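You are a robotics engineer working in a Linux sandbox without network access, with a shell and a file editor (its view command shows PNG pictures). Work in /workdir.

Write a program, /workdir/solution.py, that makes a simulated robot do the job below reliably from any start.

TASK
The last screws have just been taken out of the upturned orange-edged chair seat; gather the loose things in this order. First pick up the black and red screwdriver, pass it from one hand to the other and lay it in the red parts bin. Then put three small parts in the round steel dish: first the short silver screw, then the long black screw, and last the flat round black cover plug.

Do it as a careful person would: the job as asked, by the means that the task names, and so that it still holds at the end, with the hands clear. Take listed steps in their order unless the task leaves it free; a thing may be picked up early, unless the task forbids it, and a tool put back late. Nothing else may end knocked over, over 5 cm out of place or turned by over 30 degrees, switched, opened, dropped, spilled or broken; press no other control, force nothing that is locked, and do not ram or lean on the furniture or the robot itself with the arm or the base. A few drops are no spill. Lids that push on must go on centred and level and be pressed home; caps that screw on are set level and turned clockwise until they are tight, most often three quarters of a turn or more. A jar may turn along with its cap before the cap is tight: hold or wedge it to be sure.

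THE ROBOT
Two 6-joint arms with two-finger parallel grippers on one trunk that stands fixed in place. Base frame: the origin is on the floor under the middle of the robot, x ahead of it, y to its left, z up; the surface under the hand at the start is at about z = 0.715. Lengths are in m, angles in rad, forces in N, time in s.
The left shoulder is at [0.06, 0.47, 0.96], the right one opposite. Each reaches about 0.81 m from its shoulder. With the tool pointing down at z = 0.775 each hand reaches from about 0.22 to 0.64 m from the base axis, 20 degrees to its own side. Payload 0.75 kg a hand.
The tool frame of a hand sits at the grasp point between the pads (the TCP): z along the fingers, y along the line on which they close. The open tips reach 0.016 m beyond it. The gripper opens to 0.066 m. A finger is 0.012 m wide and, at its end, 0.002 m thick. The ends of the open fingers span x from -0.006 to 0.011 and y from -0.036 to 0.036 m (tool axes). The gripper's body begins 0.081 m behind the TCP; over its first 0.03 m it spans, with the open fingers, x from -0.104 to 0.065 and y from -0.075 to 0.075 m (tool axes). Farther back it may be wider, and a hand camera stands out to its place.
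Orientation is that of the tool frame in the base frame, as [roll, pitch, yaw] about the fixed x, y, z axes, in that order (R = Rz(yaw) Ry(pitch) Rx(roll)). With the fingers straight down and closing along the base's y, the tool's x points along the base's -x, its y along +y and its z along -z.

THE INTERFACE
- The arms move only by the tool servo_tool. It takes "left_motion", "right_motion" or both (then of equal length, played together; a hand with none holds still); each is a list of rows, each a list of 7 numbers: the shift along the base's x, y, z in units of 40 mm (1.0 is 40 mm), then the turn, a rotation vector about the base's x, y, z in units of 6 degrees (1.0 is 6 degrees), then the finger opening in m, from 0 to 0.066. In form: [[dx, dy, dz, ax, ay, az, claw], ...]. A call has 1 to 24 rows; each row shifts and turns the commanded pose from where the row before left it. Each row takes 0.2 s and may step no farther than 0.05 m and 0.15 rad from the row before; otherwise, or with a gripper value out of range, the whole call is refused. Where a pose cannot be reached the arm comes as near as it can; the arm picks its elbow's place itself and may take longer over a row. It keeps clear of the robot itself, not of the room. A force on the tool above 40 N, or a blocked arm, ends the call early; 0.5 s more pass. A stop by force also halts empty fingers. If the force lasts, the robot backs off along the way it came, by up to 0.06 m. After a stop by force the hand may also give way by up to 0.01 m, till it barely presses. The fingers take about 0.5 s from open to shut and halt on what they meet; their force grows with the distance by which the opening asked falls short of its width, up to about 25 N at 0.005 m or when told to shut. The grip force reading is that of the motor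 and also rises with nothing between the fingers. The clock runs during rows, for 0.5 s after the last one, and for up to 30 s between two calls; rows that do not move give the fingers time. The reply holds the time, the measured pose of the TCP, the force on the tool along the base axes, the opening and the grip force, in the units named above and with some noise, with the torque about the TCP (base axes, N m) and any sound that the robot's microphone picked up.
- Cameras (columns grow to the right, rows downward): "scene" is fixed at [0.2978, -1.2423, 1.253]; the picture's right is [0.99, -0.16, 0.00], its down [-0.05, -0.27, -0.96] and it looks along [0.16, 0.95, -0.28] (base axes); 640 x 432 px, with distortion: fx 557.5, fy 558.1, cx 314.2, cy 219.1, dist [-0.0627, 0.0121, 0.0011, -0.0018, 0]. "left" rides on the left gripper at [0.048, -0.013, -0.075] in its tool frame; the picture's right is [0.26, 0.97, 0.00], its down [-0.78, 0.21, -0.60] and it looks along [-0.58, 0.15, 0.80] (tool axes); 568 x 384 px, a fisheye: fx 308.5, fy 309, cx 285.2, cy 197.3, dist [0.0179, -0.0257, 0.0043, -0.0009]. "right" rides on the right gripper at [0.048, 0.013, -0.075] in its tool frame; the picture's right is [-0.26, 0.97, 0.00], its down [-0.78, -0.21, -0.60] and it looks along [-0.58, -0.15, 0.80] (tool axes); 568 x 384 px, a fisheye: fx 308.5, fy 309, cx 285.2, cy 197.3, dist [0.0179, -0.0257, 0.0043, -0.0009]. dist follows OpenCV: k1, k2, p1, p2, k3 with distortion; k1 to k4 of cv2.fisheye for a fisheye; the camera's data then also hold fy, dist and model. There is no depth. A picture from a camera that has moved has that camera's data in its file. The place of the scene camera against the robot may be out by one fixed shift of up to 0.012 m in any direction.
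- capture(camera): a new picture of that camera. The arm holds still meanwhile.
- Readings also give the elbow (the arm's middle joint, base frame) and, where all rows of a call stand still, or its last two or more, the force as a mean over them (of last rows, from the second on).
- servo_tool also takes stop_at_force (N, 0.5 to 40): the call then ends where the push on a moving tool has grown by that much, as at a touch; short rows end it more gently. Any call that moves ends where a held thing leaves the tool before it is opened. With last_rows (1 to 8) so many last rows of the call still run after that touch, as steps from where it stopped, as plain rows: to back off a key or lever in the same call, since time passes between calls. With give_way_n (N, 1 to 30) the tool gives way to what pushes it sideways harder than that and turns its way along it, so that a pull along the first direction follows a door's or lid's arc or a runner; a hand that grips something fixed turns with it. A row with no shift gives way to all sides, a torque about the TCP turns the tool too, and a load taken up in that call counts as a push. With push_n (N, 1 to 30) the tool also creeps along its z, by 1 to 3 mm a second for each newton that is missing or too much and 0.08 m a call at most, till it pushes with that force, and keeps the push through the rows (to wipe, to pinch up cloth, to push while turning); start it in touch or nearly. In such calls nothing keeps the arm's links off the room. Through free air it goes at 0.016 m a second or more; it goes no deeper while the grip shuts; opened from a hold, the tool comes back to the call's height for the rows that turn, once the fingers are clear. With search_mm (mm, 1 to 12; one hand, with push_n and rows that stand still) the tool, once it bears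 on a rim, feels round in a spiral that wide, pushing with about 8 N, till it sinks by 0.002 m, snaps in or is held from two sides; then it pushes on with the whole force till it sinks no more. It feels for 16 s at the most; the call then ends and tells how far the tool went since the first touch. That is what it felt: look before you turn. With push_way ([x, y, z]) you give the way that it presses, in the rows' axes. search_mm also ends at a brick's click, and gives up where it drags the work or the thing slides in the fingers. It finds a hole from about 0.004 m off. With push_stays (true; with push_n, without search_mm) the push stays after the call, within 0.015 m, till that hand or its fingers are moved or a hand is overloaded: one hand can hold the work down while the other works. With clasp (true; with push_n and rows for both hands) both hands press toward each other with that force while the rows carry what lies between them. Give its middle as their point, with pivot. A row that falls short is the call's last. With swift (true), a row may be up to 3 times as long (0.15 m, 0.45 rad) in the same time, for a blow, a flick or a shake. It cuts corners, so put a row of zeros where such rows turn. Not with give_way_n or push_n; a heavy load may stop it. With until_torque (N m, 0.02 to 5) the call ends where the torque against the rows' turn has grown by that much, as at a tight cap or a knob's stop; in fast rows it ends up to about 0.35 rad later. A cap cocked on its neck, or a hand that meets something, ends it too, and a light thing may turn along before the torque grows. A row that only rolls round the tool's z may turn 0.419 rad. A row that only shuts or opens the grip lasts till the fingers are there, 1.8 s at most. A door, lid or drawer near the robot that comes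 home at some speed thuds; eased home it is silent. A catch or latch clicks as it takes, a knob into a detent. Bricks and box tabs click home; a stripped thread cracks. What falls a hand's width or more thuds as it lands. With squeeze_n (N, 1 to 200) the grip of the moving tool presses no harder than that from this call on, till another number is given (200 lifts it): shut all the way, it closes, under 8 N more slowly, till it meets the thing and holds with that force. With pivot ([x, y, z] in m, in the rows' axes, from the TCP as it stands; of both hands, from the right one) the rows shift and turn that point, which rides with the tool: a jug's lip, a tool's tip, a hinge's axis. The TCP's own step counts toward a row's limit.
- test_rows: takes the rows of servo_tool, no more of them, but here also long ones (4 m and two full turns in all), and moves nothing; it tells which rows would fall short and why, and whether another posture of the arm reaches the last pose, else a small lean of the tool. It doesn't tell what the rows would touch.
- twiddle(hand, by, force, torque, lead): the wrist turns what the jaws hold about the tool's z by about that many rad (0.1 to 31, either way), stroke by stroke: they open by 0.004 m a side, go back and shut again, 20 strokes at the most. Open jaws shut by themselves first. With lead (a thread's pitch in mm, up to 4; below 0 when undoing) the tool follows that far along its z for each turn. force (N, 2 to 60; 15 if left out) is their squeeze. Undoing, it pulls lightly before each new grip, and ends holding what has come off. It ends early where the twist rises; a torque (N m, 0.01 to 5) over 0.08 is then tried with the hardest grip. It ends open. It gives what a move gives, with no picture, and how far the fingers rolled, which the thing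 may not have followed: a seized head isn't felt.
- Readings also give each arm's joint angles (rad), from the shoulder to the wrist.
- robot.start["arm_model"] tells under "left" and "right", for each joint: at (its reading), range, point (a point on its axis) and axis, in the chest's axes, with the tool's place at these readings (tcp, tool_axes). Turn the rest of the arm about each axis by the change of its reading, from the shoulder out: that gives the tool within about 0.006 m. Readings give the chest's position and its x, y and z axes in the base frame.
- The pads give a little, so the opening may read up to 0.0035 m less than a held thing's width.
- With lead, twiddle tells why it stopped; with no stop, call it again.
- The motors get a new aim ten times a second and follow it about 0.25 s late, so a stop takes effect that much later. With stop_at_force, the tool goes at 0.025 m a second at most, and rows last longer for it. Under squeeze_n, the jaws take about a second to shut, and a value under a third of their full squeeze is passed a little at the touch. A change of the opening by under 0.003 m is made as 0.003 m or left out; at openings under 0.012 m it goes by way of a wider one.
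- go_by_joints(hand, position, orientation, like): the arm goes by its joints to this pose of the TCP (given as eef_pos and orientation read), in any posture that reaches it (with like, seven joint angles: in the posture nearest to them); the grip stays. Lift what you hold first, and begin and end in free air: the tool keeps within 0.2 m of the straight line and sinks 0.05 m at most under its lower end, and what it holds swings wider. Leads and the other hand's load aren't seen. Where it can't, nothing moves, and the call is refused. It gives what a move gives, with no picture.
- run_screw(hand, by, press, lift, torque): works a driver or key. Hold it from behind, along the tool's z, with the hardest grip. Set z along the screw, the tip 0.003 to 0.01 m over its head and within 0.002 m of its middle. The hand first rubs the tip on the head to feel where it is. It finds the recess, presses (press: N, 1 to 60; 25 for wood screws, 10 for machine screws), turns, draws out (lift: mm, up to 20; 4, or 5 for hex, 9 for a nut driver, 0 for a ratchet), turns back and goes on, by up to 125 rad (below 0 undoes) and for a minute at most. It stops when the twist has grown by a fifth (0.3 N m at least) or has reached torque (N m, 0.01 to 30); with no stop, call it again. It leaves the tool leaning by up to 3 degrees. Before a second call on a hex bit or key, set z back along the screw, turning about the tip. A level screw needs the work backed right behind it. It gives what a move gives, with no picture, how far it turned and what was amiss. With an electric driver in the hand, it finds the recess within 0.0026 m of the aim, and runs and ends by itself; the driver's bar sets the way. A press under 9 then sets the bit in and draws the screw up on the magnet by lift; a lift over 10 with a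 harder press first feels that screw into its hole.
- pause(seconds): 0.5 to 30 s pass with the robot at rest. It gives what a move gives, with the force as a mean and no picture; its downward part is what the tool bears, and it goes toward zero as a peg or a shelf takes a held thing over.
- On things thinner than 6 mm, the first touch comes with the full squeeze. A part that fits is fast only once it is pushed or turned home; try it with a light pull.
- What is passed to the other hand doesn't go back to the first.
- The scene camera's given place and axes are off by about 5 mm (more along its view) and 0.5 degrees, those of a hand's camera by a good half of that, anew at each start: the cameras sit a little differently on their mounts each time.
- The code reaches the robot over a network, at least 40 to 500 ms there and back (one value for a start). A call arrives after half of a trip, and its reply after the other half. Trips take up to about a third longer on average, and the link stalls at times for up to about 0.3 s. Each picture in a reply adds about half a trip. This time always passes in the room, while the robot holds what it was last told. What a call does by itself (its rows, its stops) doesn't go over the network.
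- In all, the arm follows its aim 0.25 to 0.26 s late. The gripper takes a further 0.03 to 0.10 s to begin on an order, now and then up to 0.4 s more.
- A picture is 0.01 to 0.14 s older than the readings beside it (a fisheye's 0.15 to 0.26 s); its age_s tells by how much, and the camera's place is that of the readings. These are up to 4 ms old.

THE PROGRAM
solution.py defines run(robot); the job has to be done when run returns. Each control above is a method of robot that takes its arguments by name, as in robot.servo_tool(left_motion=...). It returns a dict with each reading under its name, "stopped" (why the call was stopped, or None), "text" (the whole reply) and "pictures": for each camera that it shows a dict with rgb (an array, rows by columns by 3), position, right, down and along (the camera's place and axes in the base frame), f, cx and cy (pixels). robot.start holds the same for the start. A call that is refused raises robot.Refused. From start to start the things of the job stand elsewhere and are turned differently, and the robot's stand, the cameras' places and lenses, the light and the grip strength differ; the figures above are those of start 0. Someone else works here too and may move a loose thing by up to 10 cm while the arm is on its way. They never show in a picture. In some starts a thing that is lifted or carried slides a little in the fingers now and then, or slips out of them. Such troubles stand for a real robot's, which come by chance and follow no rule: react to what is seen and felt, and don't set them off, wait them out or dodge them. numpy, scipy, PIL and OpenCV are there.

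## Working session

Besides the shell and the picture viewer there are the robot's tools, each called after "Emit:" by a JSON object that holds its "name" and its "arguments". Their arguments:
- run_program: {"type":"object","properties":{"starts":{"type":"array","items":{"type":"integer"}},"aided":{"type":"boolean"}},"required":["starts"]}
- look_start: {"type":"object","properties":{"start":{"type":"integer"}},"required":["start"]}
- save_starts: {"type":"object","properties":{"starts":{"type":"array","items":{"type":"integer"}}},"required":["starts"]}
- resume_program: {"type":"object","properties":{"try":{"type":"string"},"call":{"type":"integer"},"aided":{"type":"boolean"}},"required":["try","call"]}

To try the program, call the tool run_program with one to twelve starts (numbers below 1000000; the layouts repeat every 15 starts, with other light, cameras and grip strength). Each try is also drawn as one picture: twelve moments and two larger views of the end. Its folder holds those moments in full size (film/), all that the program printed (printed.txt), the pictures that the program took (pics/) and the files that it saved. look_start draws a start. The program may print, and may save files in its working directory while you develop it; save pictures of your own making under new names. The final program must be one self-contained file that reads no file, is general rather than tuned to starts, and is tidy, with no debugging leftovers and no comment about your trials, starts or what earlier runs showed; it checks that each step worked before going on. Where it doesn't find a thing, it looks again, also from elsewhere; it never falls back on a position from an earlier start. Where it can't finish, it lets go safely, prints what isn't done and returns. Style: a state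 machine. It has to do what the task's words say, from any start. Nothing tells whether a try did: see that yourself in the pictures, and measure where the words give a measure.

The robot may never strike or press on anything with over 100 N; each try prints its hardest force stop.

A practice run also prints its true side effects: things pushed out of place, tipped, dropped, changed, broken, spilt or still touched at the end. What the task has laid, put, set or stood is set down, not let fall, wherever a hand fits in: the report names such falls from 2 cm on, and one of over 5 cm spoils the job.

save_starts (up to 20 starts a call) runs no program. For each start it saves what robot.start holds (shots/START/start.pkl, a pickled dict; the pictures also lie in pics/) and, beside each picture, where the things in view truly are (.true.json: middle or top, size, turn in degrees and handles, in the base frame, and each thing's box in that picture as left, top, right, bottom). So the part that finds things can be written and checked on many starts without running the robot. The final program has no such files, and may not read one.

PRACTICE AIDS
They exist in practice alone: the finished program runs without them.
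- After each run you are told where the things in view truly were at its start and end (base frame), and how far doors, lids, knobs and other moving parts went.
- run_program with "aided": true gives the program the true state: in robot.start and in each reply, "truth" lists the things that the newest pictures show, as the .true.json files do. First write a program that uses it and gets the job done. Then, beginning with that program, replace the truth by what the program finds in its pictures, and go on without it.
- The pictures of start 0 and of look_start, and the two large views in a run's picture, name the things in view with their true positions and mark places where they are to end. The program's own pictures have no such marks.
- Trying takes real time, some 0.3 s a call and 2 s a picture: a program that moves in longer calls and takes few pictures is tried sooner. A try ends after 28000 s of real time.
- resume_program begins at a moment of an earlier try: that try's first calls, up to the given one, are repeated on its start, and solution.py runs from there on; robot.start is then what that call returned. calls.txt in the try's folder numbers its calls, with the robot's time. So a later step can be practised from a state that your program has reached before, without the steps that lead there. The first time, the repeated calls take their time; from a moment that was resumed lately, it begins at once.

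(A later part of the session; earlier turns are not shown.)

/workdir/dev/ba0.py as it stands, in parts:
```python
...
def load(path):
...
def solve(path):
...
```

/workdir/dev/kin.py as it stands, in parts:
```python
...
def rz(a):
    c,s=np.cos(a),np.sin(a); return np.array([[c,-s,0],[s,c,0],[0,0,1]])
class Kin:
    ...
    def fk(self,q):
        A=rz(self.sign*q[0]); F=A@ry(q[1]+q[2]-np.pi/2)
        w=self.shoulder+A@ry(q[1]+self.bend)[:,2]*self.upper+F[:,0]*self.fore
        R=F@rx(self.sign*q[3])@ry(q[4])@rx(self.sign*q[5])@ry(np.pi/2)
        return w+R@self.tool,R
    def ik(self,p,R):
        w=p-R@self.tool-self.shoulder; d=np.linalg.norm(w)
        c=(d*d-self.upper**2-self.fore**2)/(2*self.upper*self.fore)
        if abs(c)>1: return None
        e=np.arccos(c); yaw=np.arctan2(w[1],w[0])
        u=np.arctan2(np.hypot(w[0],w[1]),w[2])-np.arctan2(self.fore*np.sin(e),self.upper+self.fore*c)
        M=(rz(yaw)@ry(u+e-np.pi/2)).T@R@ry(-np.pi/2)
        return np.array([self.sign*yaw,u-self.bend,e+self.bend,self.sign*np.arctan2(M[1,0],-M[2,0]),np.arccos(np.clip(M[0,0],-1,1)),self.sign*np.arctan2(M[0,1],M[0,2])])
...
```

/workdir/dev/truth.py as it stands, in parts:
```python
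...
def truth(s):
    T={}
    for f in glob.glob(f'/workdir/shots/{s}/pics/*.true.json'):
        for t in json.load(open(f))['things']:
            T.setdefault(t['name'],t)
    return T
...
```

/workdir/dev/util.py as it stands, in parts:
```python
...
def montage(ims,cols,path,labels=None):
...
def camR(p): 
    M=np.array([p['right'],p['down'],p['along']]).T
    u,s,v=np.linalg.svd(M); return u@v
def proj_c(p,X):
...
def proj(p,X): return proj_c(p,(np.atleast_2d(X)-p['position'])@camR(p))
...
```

View /workdir/dev/m.png

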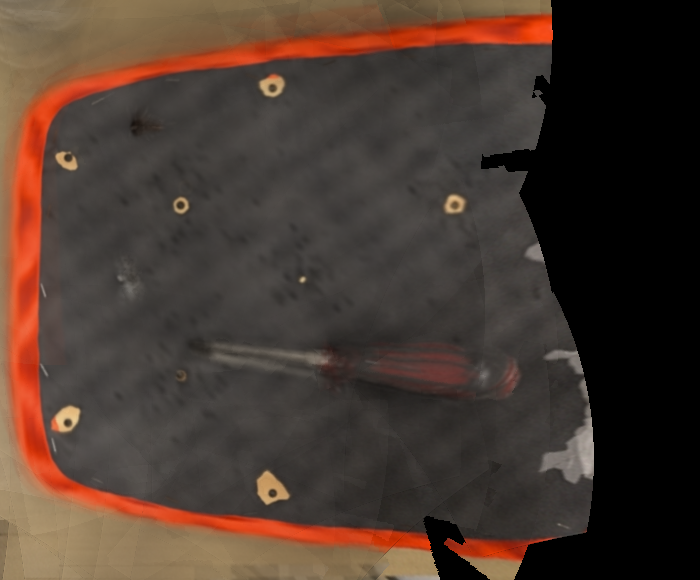

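```bash
cd /workdir; python3 -c "
import sys; sys.path.insert(0,'dev')
from util import *
L=pickle.load(open(f'runs/005_start9/log.pkl','rb'))
h='left'
I=[r['pictures'][h]['rgb'] for t,r,c in L if t=='cap' and h in r['pictures']]
print([r[h+'_finger_gap'] for t,r,c in L if t=='go_'+h][-7:])
ims=[]
for i in (26,23):
  im=cv2.resize((255*(I[i][80:]/255.)**0.5).astype(np.uint8),None,fx=2.5,fy=2.5,interpolation=cv2.INTER_CUBIC)
  for x in range(0,568,50): cv2.putText(im,str(x),(int(x*2.5),12),0,0.4,(0,0,255)); 
  for y in range(100,384,50):
    cv2.putText(im,str(y),(0,int((y-80)*2.5)),0,0.4,(0,255,255))
    for x in range(0,568,50): cv2.circle(im,(int(x*2.5+1),int((y-80)*2.5+1)),1,(0,255,255))
  ims.append(im)
montage(ims,1,'dev/m.png')
"
```

```text
[0.0659, 0.05, 0.0349, 0.0202, 0.0, 0.0659, 0.0659]
```

View /workdir/dev/m.png

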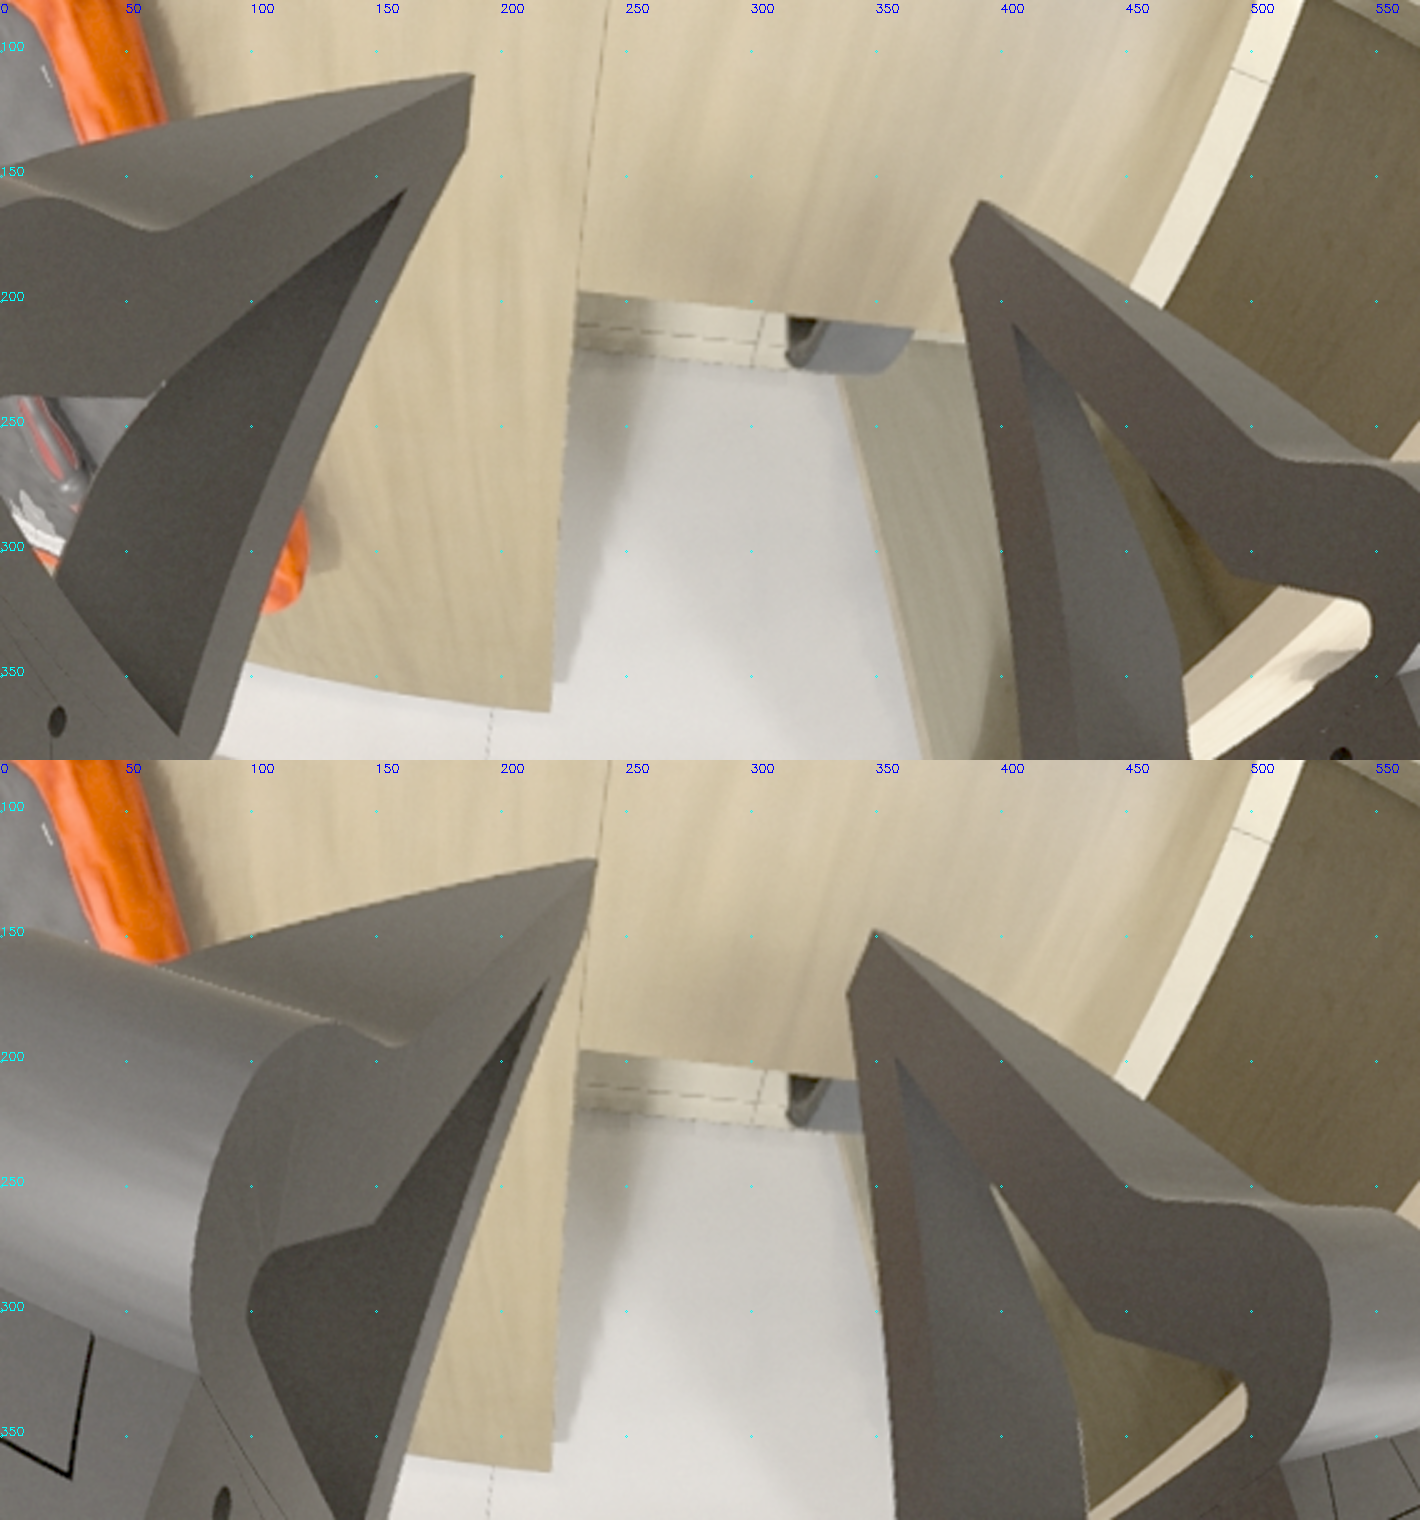

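```bash
cd /workdir; cat > dev/fing.py <<'E'
import sys; sys.path.insert(0,'dev')
from util import *; from kin import *
from scipy.optimize import least_squares
from scipy.ndimage import map_coordinates
np.set_printoptions(precision=2,suppress=True,linewidth=200)
G=[]
def mount(st,h):
    R=Rot.from_euler('xyz',st[h+'_orientation']).as_matrix(); p=st['pictures'][h]
    return R.T@(p['position']-st[h+'_eef_pos']),R.T@camR(p)
for s in (9,14):
  L=pickle.load(open(f'runs/005_start{s}/log.pkl','rb'))
  for h in ('left','right'):
    P=[r['pictures'][h] for t,r,c in L if t=='cap' and h in r['pictures']]
    mean=dict(P[0],rgb=np.mean([p['rgb'] for p in P[:22]],0))
    G.append((f'{s}{h}',mount(L[0][1],h),[(mean,.066),(P[22],.05),(P[23],.035),(P[24],.0201),(P[26],.066)]))
for s in range(20):
  st=pickle.load(open(f'shots/{s}/start.pkl','rb'))
  for h in ('left','right'): G.append((f's{s}{h}',mount(st,h),[(st['pictures'][h],.066)]))
def model(g,gap):
    xa,xb,zt,t0,xo,yo,xf,y0,yf=g; P=[];D=[];S=[]
    for s in (-1,1):
        for a,b,n in (([xo,yo,-.03],[xa,t0,zt],14),([xa,0,zt],[xb,0,zt],6),([xb,0,zt],[xf,yf,-.04],14)):
            a,b=[np.array([v[0],s*(gap/2+y0+v[1]),v[2]]) for v in (a,b)]
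            t=np.linspace(.12,.88,n)[:,None]; P.append(a+(b-a)*t); D.append(np.tile((b-a)*-s,(n,1)))
    return np.vstack(P),np.vstack(D)
def pr(p,m,x,X): return proj_c(p,(X-m[0]-x[:3])@(Rot.from_rotvec(x[3:]).as_matrix()@m[1]))
g=np.array([.0085,-.0035,.016,.002,.027,.016,-.026,0,0]); X=np.zeros((len(G),6))
for it,w in enumerate((22,14,8,4,3)):
    O=[]
    for k,(n,m,ps) in enumerate(G):
        for p,gap in ps:
            P,D=model(g,gap); U=pr(p,m,X[k],P); T=pr(p,m,X[k],P+D*.01)-U; T/=np.linalg.norm(T,axis=1)[:,None]; N=np.c_[T[:,1],-T[:,0]]
            im=cv2.GaussianBlur(p['rgb'].astype(np.float32).max(2),(0,0),0.8); t=np.arange(-w,w+.1,.25)
            S=U[:,None]+N[:,None]*t[None,:,None]; f=lambda d:map_coordinates(im,[S[...,1]+d*N[:,1:],S[...,0]+d*N[:,:1]],order=3,mode='nearest')
            sc=(f(1)-f(-1))*(f(-3)<100); b=sc.argmax(1); ok=(sc.max(1)>10)&(U[:,0]>3)&(U[:,0]<564)&(U[:,1]<380)
            O.append((k,p,gap,S[np.arange(len(b)),b],N,ok))
    def f(z):
        g=z[:9]; X=z[9:].reshape(-1,6); M={gap:model(g,gap)[0] for gap in (.066,.05,.035,.0201)}
        return np.concatenate([(((pr(p,G[k][1],X[k],M[gap])-E)*N).sum(1))[ok] for k,p,gap,E,N,ok in O]+[0.4*(X/([.003]*3+[.005]*3)).ravel()])
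    z=np.r_[g,X.ravel()]
    for _ in range(4):
        r=f(z); J=np.array([(f(z+1e-6*e)-r)/1e-6 for e in np.eye(len(z))]).T; W=1/(1+(r/(w/5))**2); W[-X.size:]=1; z=z-np.linalg.solve((J.T*W)@J,(J.T*W)@r)
    g=z[:9]; X=z[9:].reshape(-1,6); print(g*1000,np.median(np.abs(f(z))))
for k,(n,m,ps) in enumerate(G): print(n,m[0]*1000,X[k,:3]*1000,np.degrees(X[k,3:]))
print(X.std(0)*1000)
ims=[]
for k,p,gap,E,N,ok in O[:5]+O[25:29]:
    im=p['rgb'].astype(np.uint8).copy()
    for u in pr(p,G[k][1],X[k],model(g,gap)[0]): cv2.circle(im,tuple(np.round(u).astype(int)),1,(0,255,0))
    ims.append(im)
montage(ims,3,'dev/m.png')
E
time python3 dev/fing.py
```

```text
[  7.29  -1.26  31.45   0.06  26.52  43.93 -28.7    0.17   4.84] 0.8790914027206895
[  8.08  -2.15  23.56  -7.16  19.65  28.72 -24.86  -0.04   6.76] 0.4598374391960056
[  7.36  -2.12  17.78   6.45  17.63  19.6  -22.88  -0.04   5.79] 0.16275276093250024
[  7.59  -2.03  15.6    3.25  17.15  21.37 -22.09  -0.06   5.58] 0.11151153835398231
[  7.8   -2.01  15.7    2.28  17.02  21.92 -22.12  -0.07   5.59] 0.09727818073466499
9left [ 48.45 -12.51 -74.55] [-3.62 -0.84  4.36] [-0.05  0.28 -0.21]
9right [ 47.86  12.75 -75.43] [-1.13 -1.31  3.45] [ 0.25 -0.02  0.16]
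14left [ 48.55 -12.66 -74.47] [ 2.06 -3.39 -1.71] [ 0.21 -0.03 -0.28]
14right [ 47.72  12.2  -75.44] [-0.86 -1.6   4.27] [ 0.33  0.13 -0.22]
s0left [ 48.1  -12.36 -74.36] [-1.09 -1.56 -0.37] [-0.36 -0.08 -0.05]
s0right [ 48.56  12.73 -75.47] [-2.26 -0.02  2.56] [-0.07 -0.14  0.04]
s1left [ 48.13 -12.81 -74.47] [ 1.37  0.7  -1.14] [-0.35 -0.03  0.16]
s1right [ 48.14  12.42 -75.37] [ 1.79  3.68 -5.48] [-0.16 -0.08  0.19]
s2left [ 47.66 -13.14 -74.49] [-0.79 -2.47 -1.48] [-0.27  0.08 -0.48]
s2right [ 48.56  13.08 -75.65] [0.58 0.18 0.72] [0.15 0.09 0.13]
s3left [ 48.02 -13.16 -74.47] [ -3.72  -5.49 -11.91] [ 1.03  0.44 -1.57]
s3right [ 48.31  12.95 -75.34] [-0.76 -0.3   1.56] [-0.1  -0.18 -0.06]
s4left [ 48.44 -12.59 -74.6 ] [ 0.78 -0.76 -1.12] [-0.47  0.12  0.01]
s4right [ 48.31  12.38 -75.74] [ 0.72  0.78 -2.75] [ 0.04 -0.07  0.18]
s5left [ 48.47 -12.86 -74.5 ] [-0.49 -1.45 -0.93] [ 0.01 -0.01 -0.13]
s5right [ 48.21  13.2  -75.72] [0.57 0.44 0.78] [ 0.17 -0.31 -0.2 ]
s6left [ 48.29 -12.82 -74.86] [ 3.15 -0.54 -2.74] [-0.33 -0.   -0.13]
s6right [ 48.01  13.03 -75.58] [-2.15 -0.77 -1.04] [0.21 0.09 0.32]
s7left [ 48.25 -12.89 -74.21] [ 2.03  0.42 -5.29] [-0.12 -0.21 -0.03]
s7right [ 48.02  12.98 -75.38] [-2.51  0.77  5.03] [ 0.1  -0.09  0.12]
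s8left [ 47.6  -12.79 -74.56] [ 3.4   2.52 -1.27] [-0.38 -0.05 -0.28]
s8right [ 48.51  12.3  -75.46] [1.77 1.63 2.09] [-0.24 -0.23 -0.29]
s9left [ 48.45 -12.51 -74.55] [-3.44 -0.78  4.38] [-0.    0.13 -0.2 ]
s9right [ 47.86  12.75 -75.43] [-1.06 -1.26  3.4 ] [ 0.26 -0.08  0.17]
s10left [ 47.95 -12.96 -74.5 ] [0.04 2.32 0.64] [-0.1   0.25  0.19]
s10right [ 48.11  12.58 -75.4 ] [ 1.21  1.23 -1.79] [ 0.14 -0.06 -0.29]
s11left [ 48.26 -13.19 -74.33] [ 0.33 -0.37 -2.33] [-0.33  0.25 -0.24]
s11right [ 47.95  13.18 -75.15] [ 0.49 -2.34  0.73] [0.21 0.3  0.02]
s12left [ 48.46 -12.84 -74.51] [ 0.34  0.63 -2.86] [-0.36  0.34 -0.18]
s12right [ 48.36  12.78 -75.41] [-1.04 -1.29  2.23] [ 0.15 -0.08  0.05]
s13left [ 48.63 -13.13 -74.3 ] [-0.26 -2.04 -1.69] [-0.18 -0.32 -0.13]
s13right [ 47.76  12.87 -75.8 ] [2.66 0.09 3.67] [-0.13 -0.16  0.01]
s14left [ 48.55 -12.66 -74.47] [ 2.05 -3.51 -1.59] [ 0.16 -0.09 -0.32]
s14right [ 47.72  12.2  -75.44] [-0.83 -1.59  4.43] [ 0.33  0.05 -0.21]
s15left [ 48.12 -13.01 -74.35] [-1.76 -0.2   3.66] [-0.42  0.08 -0.05]
s15right [ 48.16  12.85 -75.44] [-0.85  2.38 -2.5 ] [ 0.12 -0.08  0.19]
s16left [ 48.26 -13.11 -74.46] [-2.4  -0.4  -1.21] [ 0.16 -0.14  0.03]
s16right [ 48.09  12.93 -75.18] [-1.75 -1.32  5.56] [ 0.08 -0.11  0.17]
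s17left [ 48.33 -12.49 -74.36] [-1.82  1.33 -2.4 ] [-0.39 -0.12 -0.31]
s17right [ 47.12  12.58 -74.07] [ 7.99 -1.29 -5.7 ] [ 0.14 -0.15 -0.01]
s18left [ 48.38 -12.48 -74.41] [-0.96  1.72 -0.66] [-0.09  0.19  0.06]
s18right [ 47.87  12.58 -75.43] [1.97 3.7  1.67] [0.24 0.12 0.11]
s19left [ 48.66 -12.79 -74.54] [-0.44 -2.44 -0.94] [-0.18 -0.    0.02]
s19right [ 48.06  13.1  -75.32] [0.68 0.26 4.26] [ 0.23 -0.24  0.05]
[2.14 1.84 3.44 4.87 2.98 5.08]
real	0m24.111s
user	0m24.375s
sys	0m0.186s
```

View /workdir/dev/m.png

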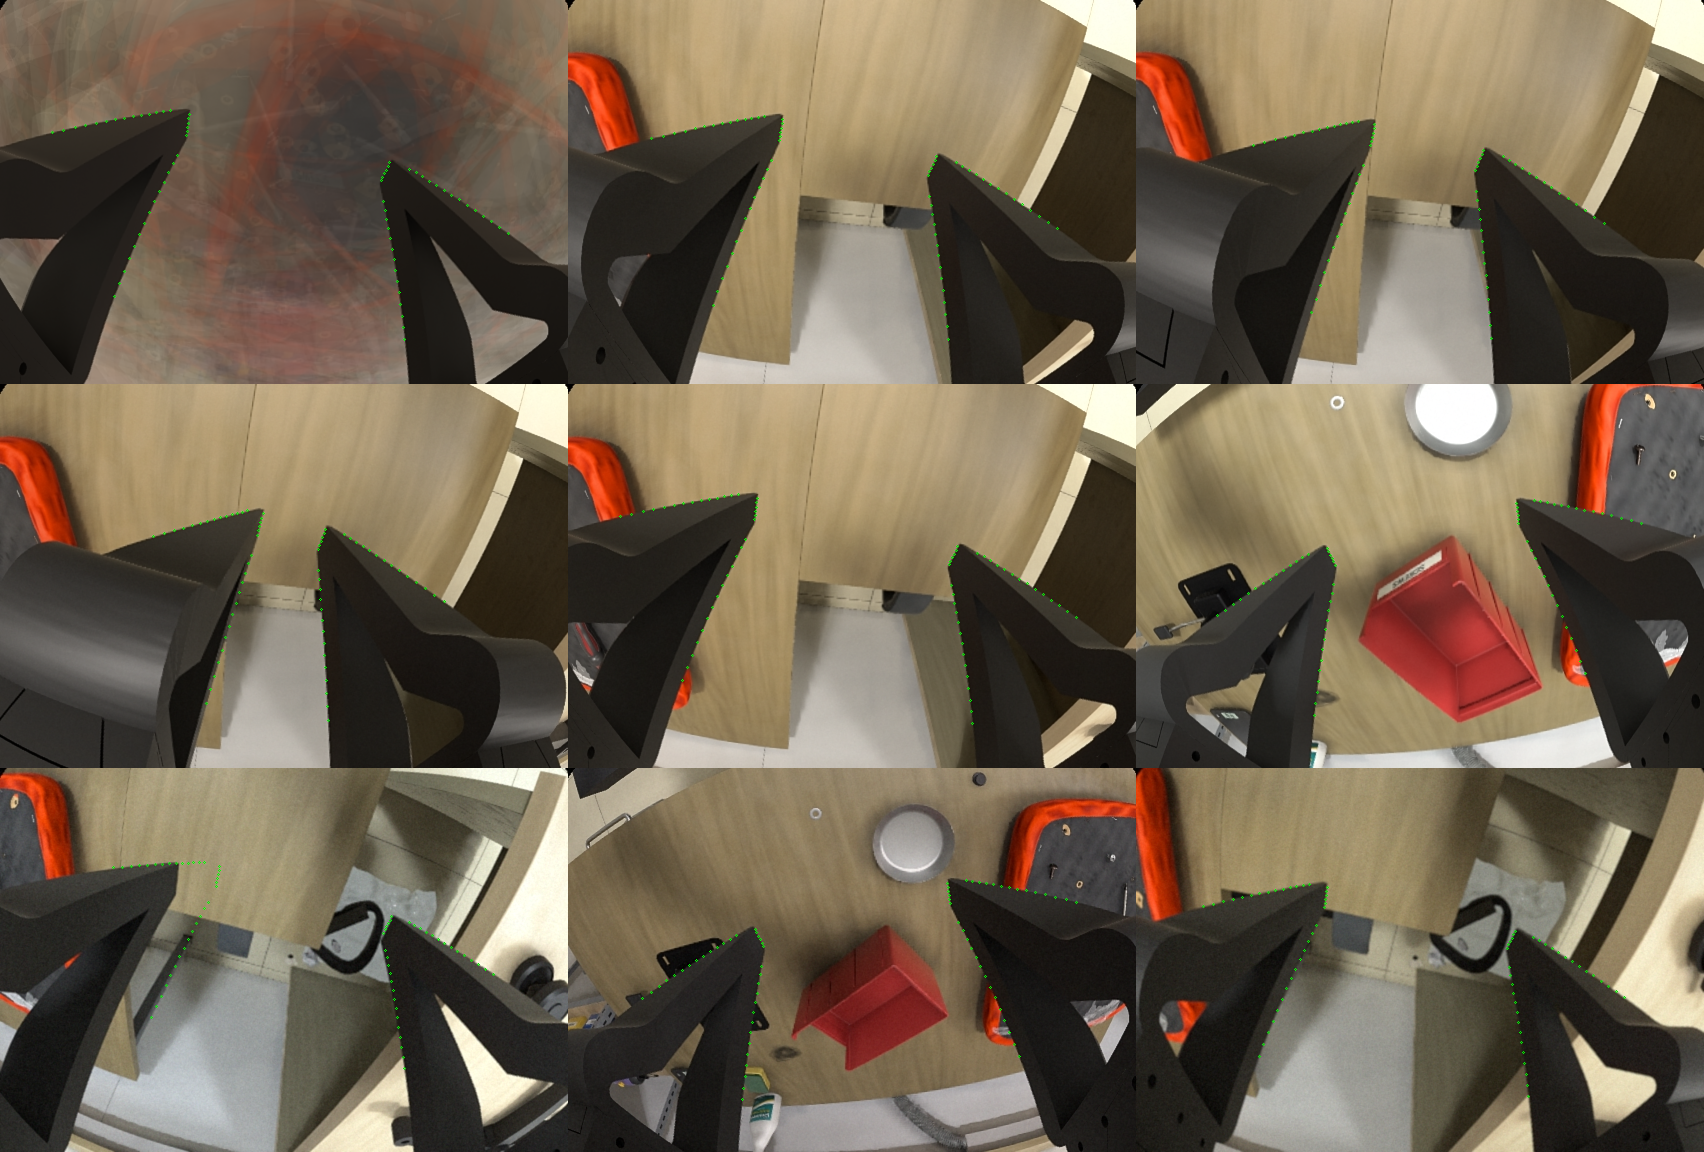

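```bash
cd /workdir; cat > dev/e4.py <<'E'
import sys; sys.path.insert(0,'dev')
from kin import *; import pickle
np.set_printoptions(precision=1,suppress=True,linewidth=200)
def jac(k,q):
    p,R=k.fk(q); J=np.zeros((6,6))
    for i in range(6):
        d=np.zeros(6); d[i]=1e-6; a,B=k.fk(q+d); J[:3,i]=(a-p)/1e-6; J[3:,i]=Rot.from_matrix(B@R.T).as_rotvec()/1e-6
    return J
for s in (9,14):
 L=pickle.load(open(f'runs/005_start{s}/log.pkl','rb'))
 for h in ('left','right'):
  k=Kin(L[0][1],h); pq=None; E=[];D=[];Q=[];RR=[];C=[]
  for t,r,c in L:
    if t!='go_'+h: continue
    q=k.ik(np.array(r[h+'_eef_pos']),Rot.from_euler('xyz',r[h+'_orientation']).as_matrix()); qc=k.ik(*c[h])
    if pq is not None and np.abs(qc-pq).max()>0.1:
        E.append(q-qc);D.append(qc-pq);Q.append(q); p,R=k.fk(q); RR.append(np.linalg.norm((p-0.15*R[:,2]-k.shoulder)[:2]))
        A=rz(k.sign*q[0]); J=jac(k,q); v=A.T@(J@(qc-pq))[:3]
        if h=='left' and s==14: print(np.round((qc-pq)[[1,2,4]]*1000),np.round((q-qc)[[1,2,4]]*1000),'v',np.round(v*1000),'cart',A.T@(p-c[h][0])*1000,np.round((A.T@(J@(q-qc))[3:])*1000),round(RR[-1],2),round(q[2],2))
    pq=qc
  E,D,Q,RR=map(np.array,(E,D,Q,RR))
  for j in range(6):
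    m=np.abs(D[:,j])>0.06; S=np.sign(D[m]); A=np.c_[np.ones(m.sum()),S[:,j]]
    if j==1: A=A*RR[m,None]/0.5
    if j in (1,4): A=np.c_[A,S[:,2]]
    c=np.linalg.lstsq(A,E[m,j]*1000,rcond=None)[0]
    print(s,h,j,c,np.std(A@c-E[m,j]*1000).round(1))
E
python3 dev/e4.py
```

```text
9 left 0 [-0.5 -3. ] 3.5
9 left 1 [  8.4 -33.5 -10.3] 6.2
9 left 2 [ 16.9 -15.5] 11.7
9 left 3 [ 0.3 -1.9] 10.1
9 left 4 [-7.2 -5.4  3.4] 9.1
9 left 5 [-2.   1.5] 8.3
9 right 0 [-2.  -2.4] 2.7
9 right 1 [ 14.  -21.2  -1.2] 5.5
9 right 2 [14.1 -7.3] 8.5
9 right 3 [7.5 4.1] 6.3
9 right 4 [-5.1 -4.2  1.6] 9.2
9 right 5 [-4.5 -0. ] 6.1
[ 593. -414. -128.] [-10.  14.   2.] v [ 109.  -27. -172.] cart [-3.8  2.6  0.8] [-9.  7.  7.] 0.49 1.32
[  95. -225.  302.] [-12.  15.  -7.] v [ -9. -74.  25.] cart [-1.9  1.2  1.3] [ 8. -4. -2.] 0.51 1.1
[-295.  434. -605.] [36. -7. 18.] v [  21. -137.   37.] cart [ -2.    0.8 -15.3] [14. 44.  5.] 0.46 1.51
[  59. -217.  579.] [-17.  24. -15.] v [-67.  70.  49.] cart [-2.9 -0.5  0.4] [-1. -7. -7.] 0.46 1.32
[ 432. -772. -329.] [-27.  60. -26.] v [ 171. -160.   51.] cart [-3.8  1.7 -3.7] [-3.  8.  7.] 0.58 0.59
[-143.  222.  618.] [ 41. -11.  -3.] v [-158.  105.   44.] cart [  3.3  -1.6 -17.7] [-9. 27. -1.] 0.53 0.74
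[-193.  444. -833.] [38. -0.  2.] v [ 66. 196.   8.] cart [ -0.7   0.3 -22.2] [18. 41. -3.] 0.52 1.19
[-217.  448. -131.] [29.  4. -2.] v [-107. -174.  -37.] cart [ -1.9  -0.3 -15. ] [-1. 31.  7.] 0.44 1.64
[ 262. -608.  544.] [-13.  22.  -9.] v [ 26. 148.  47.] cart [-3.  -0.5  0.1] [14. -1. -5.] 0.51 1.05
[ -41.  289. -305.] [31. -0.  4.] v [-17. -24. -57.] cart [ -2.2   0.9 -16.2] [ 1. 35.  0.] 0.5 1.32
[ 291. -485.  329.] [-20.  39. -22.] v [  50. -162.    6.] cart [-3.3  0.2 -1. ] [-10.  -2.  -3.] 0.55 0.88
[  18. -172.  141.] [1. 6. 1.] v [-13. 158.  40.] cart [-0.8 -1.2 -1.5] [ 12.   8. -10.] 0.56 0.67
[-792. 1149. -606.] [24. -4.  7.] v [-215.    6.  -29.] cart [-0.  -0.9 -9.1] [15. 28.  1.] 0.37 1.81
[ 454. -199. -561.] [-12.  26.  -6.] v [ 119.  -92. -119.] cart [-6.8  0.3 -2.6] [ 8. 11.  4.] 0.47 1.64
[  76. -262.  748.] [-13.  20.  -7.] v [-76.  83.  36.] cart [-3.7 -1.4  0.7] [ 9.  0. -4.] 0.49 1.37
[  59. -302. -159.] [-12.  20.   2.] v [  99. -186.   92.] cart [-4.6  1.3 -0.6] [ 8. 10.  8.] 0.54 1.07
[ 34. -76.  56.] [-5. 15. -3.] v [ 17. 268.   9.] cart [-2.8 -0.3 -3.4] [20.  9.  2.] 0.55 0.99
[-596.  895.  -60.] [12. 10. -5.] v [-253.  -43.  -40.] cart [-2.2  2.9 -7.7] [-5. 17.  5.] 0.37 1.88
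[ 666. -851.  440.] [-17.  33. -21.] v [  84. -103.  -91.] cart [-2.8  1.9 -0.8] [ 1. -5.  7.] 0.53 1.05
[-138.   98. -584.] [40. 10. -9.] v [104. 248. 103.] cart [ -0.6  -1.2 -27.3] [-2. 39. -6.] 0.54 1.13
[ 364. -505.  769.] [-19.  36. -20.] v [ -88. -235.  -50.] cart [-1.7  0.9  0.2] [ 3. -5. -6.] 0.57 0.65
[-57. -50.  66.] [ 29.  35. -19.] v [ 3. 33. 53.] cart [ -2.7  -0.1 -25.5] [-8. 44.  5.] 0.57 0.6
[-316.  647. -568.] [34.  6. -3.] v [-45.  26. -20.] cart [ -2.6   1.1 -20.1] [ 7. 37. -5.] 0.52 1.22
[-767.  703.  239.] [ 17. -12.   4.] v [-267.  250.   29.] cart [ 3.1  1.1 -1.6] [11.  9. -5.] 0.31 1.95
[-17. -84. 101.] [18.  6. -1.] v [-1.  0. 30.] cart [-0.   1.7 -7.3] [11. 23. -3.] 0.3 1.88
14 left 0 [ 1.6 -2.5] 4.0
14 left 1 [ 10.8 -49.2 -24.2] 3.3
14 left 2 [ 11.8 -12.3] 11.8
14 left 3 [-5.7 -1.4] 10.7
14 left 4 [-4.8 -1.9  5. ] 8.5
14 left 5 [2.4 0.3] 8.5
14 right 0 [-1.  -2.1] 4.1
14 right 1 [  8.8 -20.4  -0.5] 4.2
14 right 2 [ 18.2 -11.2] 8.6
14 right 3 [5.  0.6] 14.5
14 right 4 [-8.9 -2.8  4.9] 6.8
14 right 5 [-3.5  2.8] 13.5
```

```bash
cd /workdir; python3 -c "
import sys; sys.path.insert(0,'dev')
from util import *; from kin import *; from truth import truth
ims=[]
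def line(im,p,a,b,c=(0,255,0),k=2):
    U=proj(p,np.linspace(a,b,20))*k+(k-1)/2; cv2.polylines(im,[np.round(U).astype(np.int32)],False,c,1)
for s in (6,7,4,1):
  st=pickle.load(open(f'shots/{s}/start.pkl','rb')); p=st['pictures']['scene']
  w={6:[-0.24,0.72,-0.12],7:[0.32,0.67,-0.2],4:[0.54,-0.54,-0.17],1:[-0.08,0.28,-0.34]}[s]; R=Rot.from_rotvec(np.radians(w)).as_matrix()@camR(p); p.update(right=R[:,0],down=R[:,1],along=R[:,2])
  im=cv2.resize((255*(p['rgb']/255.)**0.6).astype(np.uint8),None,fx=2,fy=2,interpolation=cv2.INTER_CUBIC)
  for z in (0.83,0.79): line(im,p,[0.17,-0.6,z],[0.17,0.6,z])
  t=truth(s)['parts bin']; B=rz(np.radians(t['yaw'])); c=np.r_[t['centre'][:2],0.715]
  for z in (0,0.065,0.125):
    P=[c+B@[x*.075,y*.1175,z] for x,y in ((1,1),(1,-1),(-1,-1),(-1,1),(1,1))]
    for a,b in zip(P,P[1:]): line(im,p,a,b,(0,255,255))
  ims.append(im[200:,:1200])
montage(ims,2,'dev/m.png')
"
```

```text
(no output)
```

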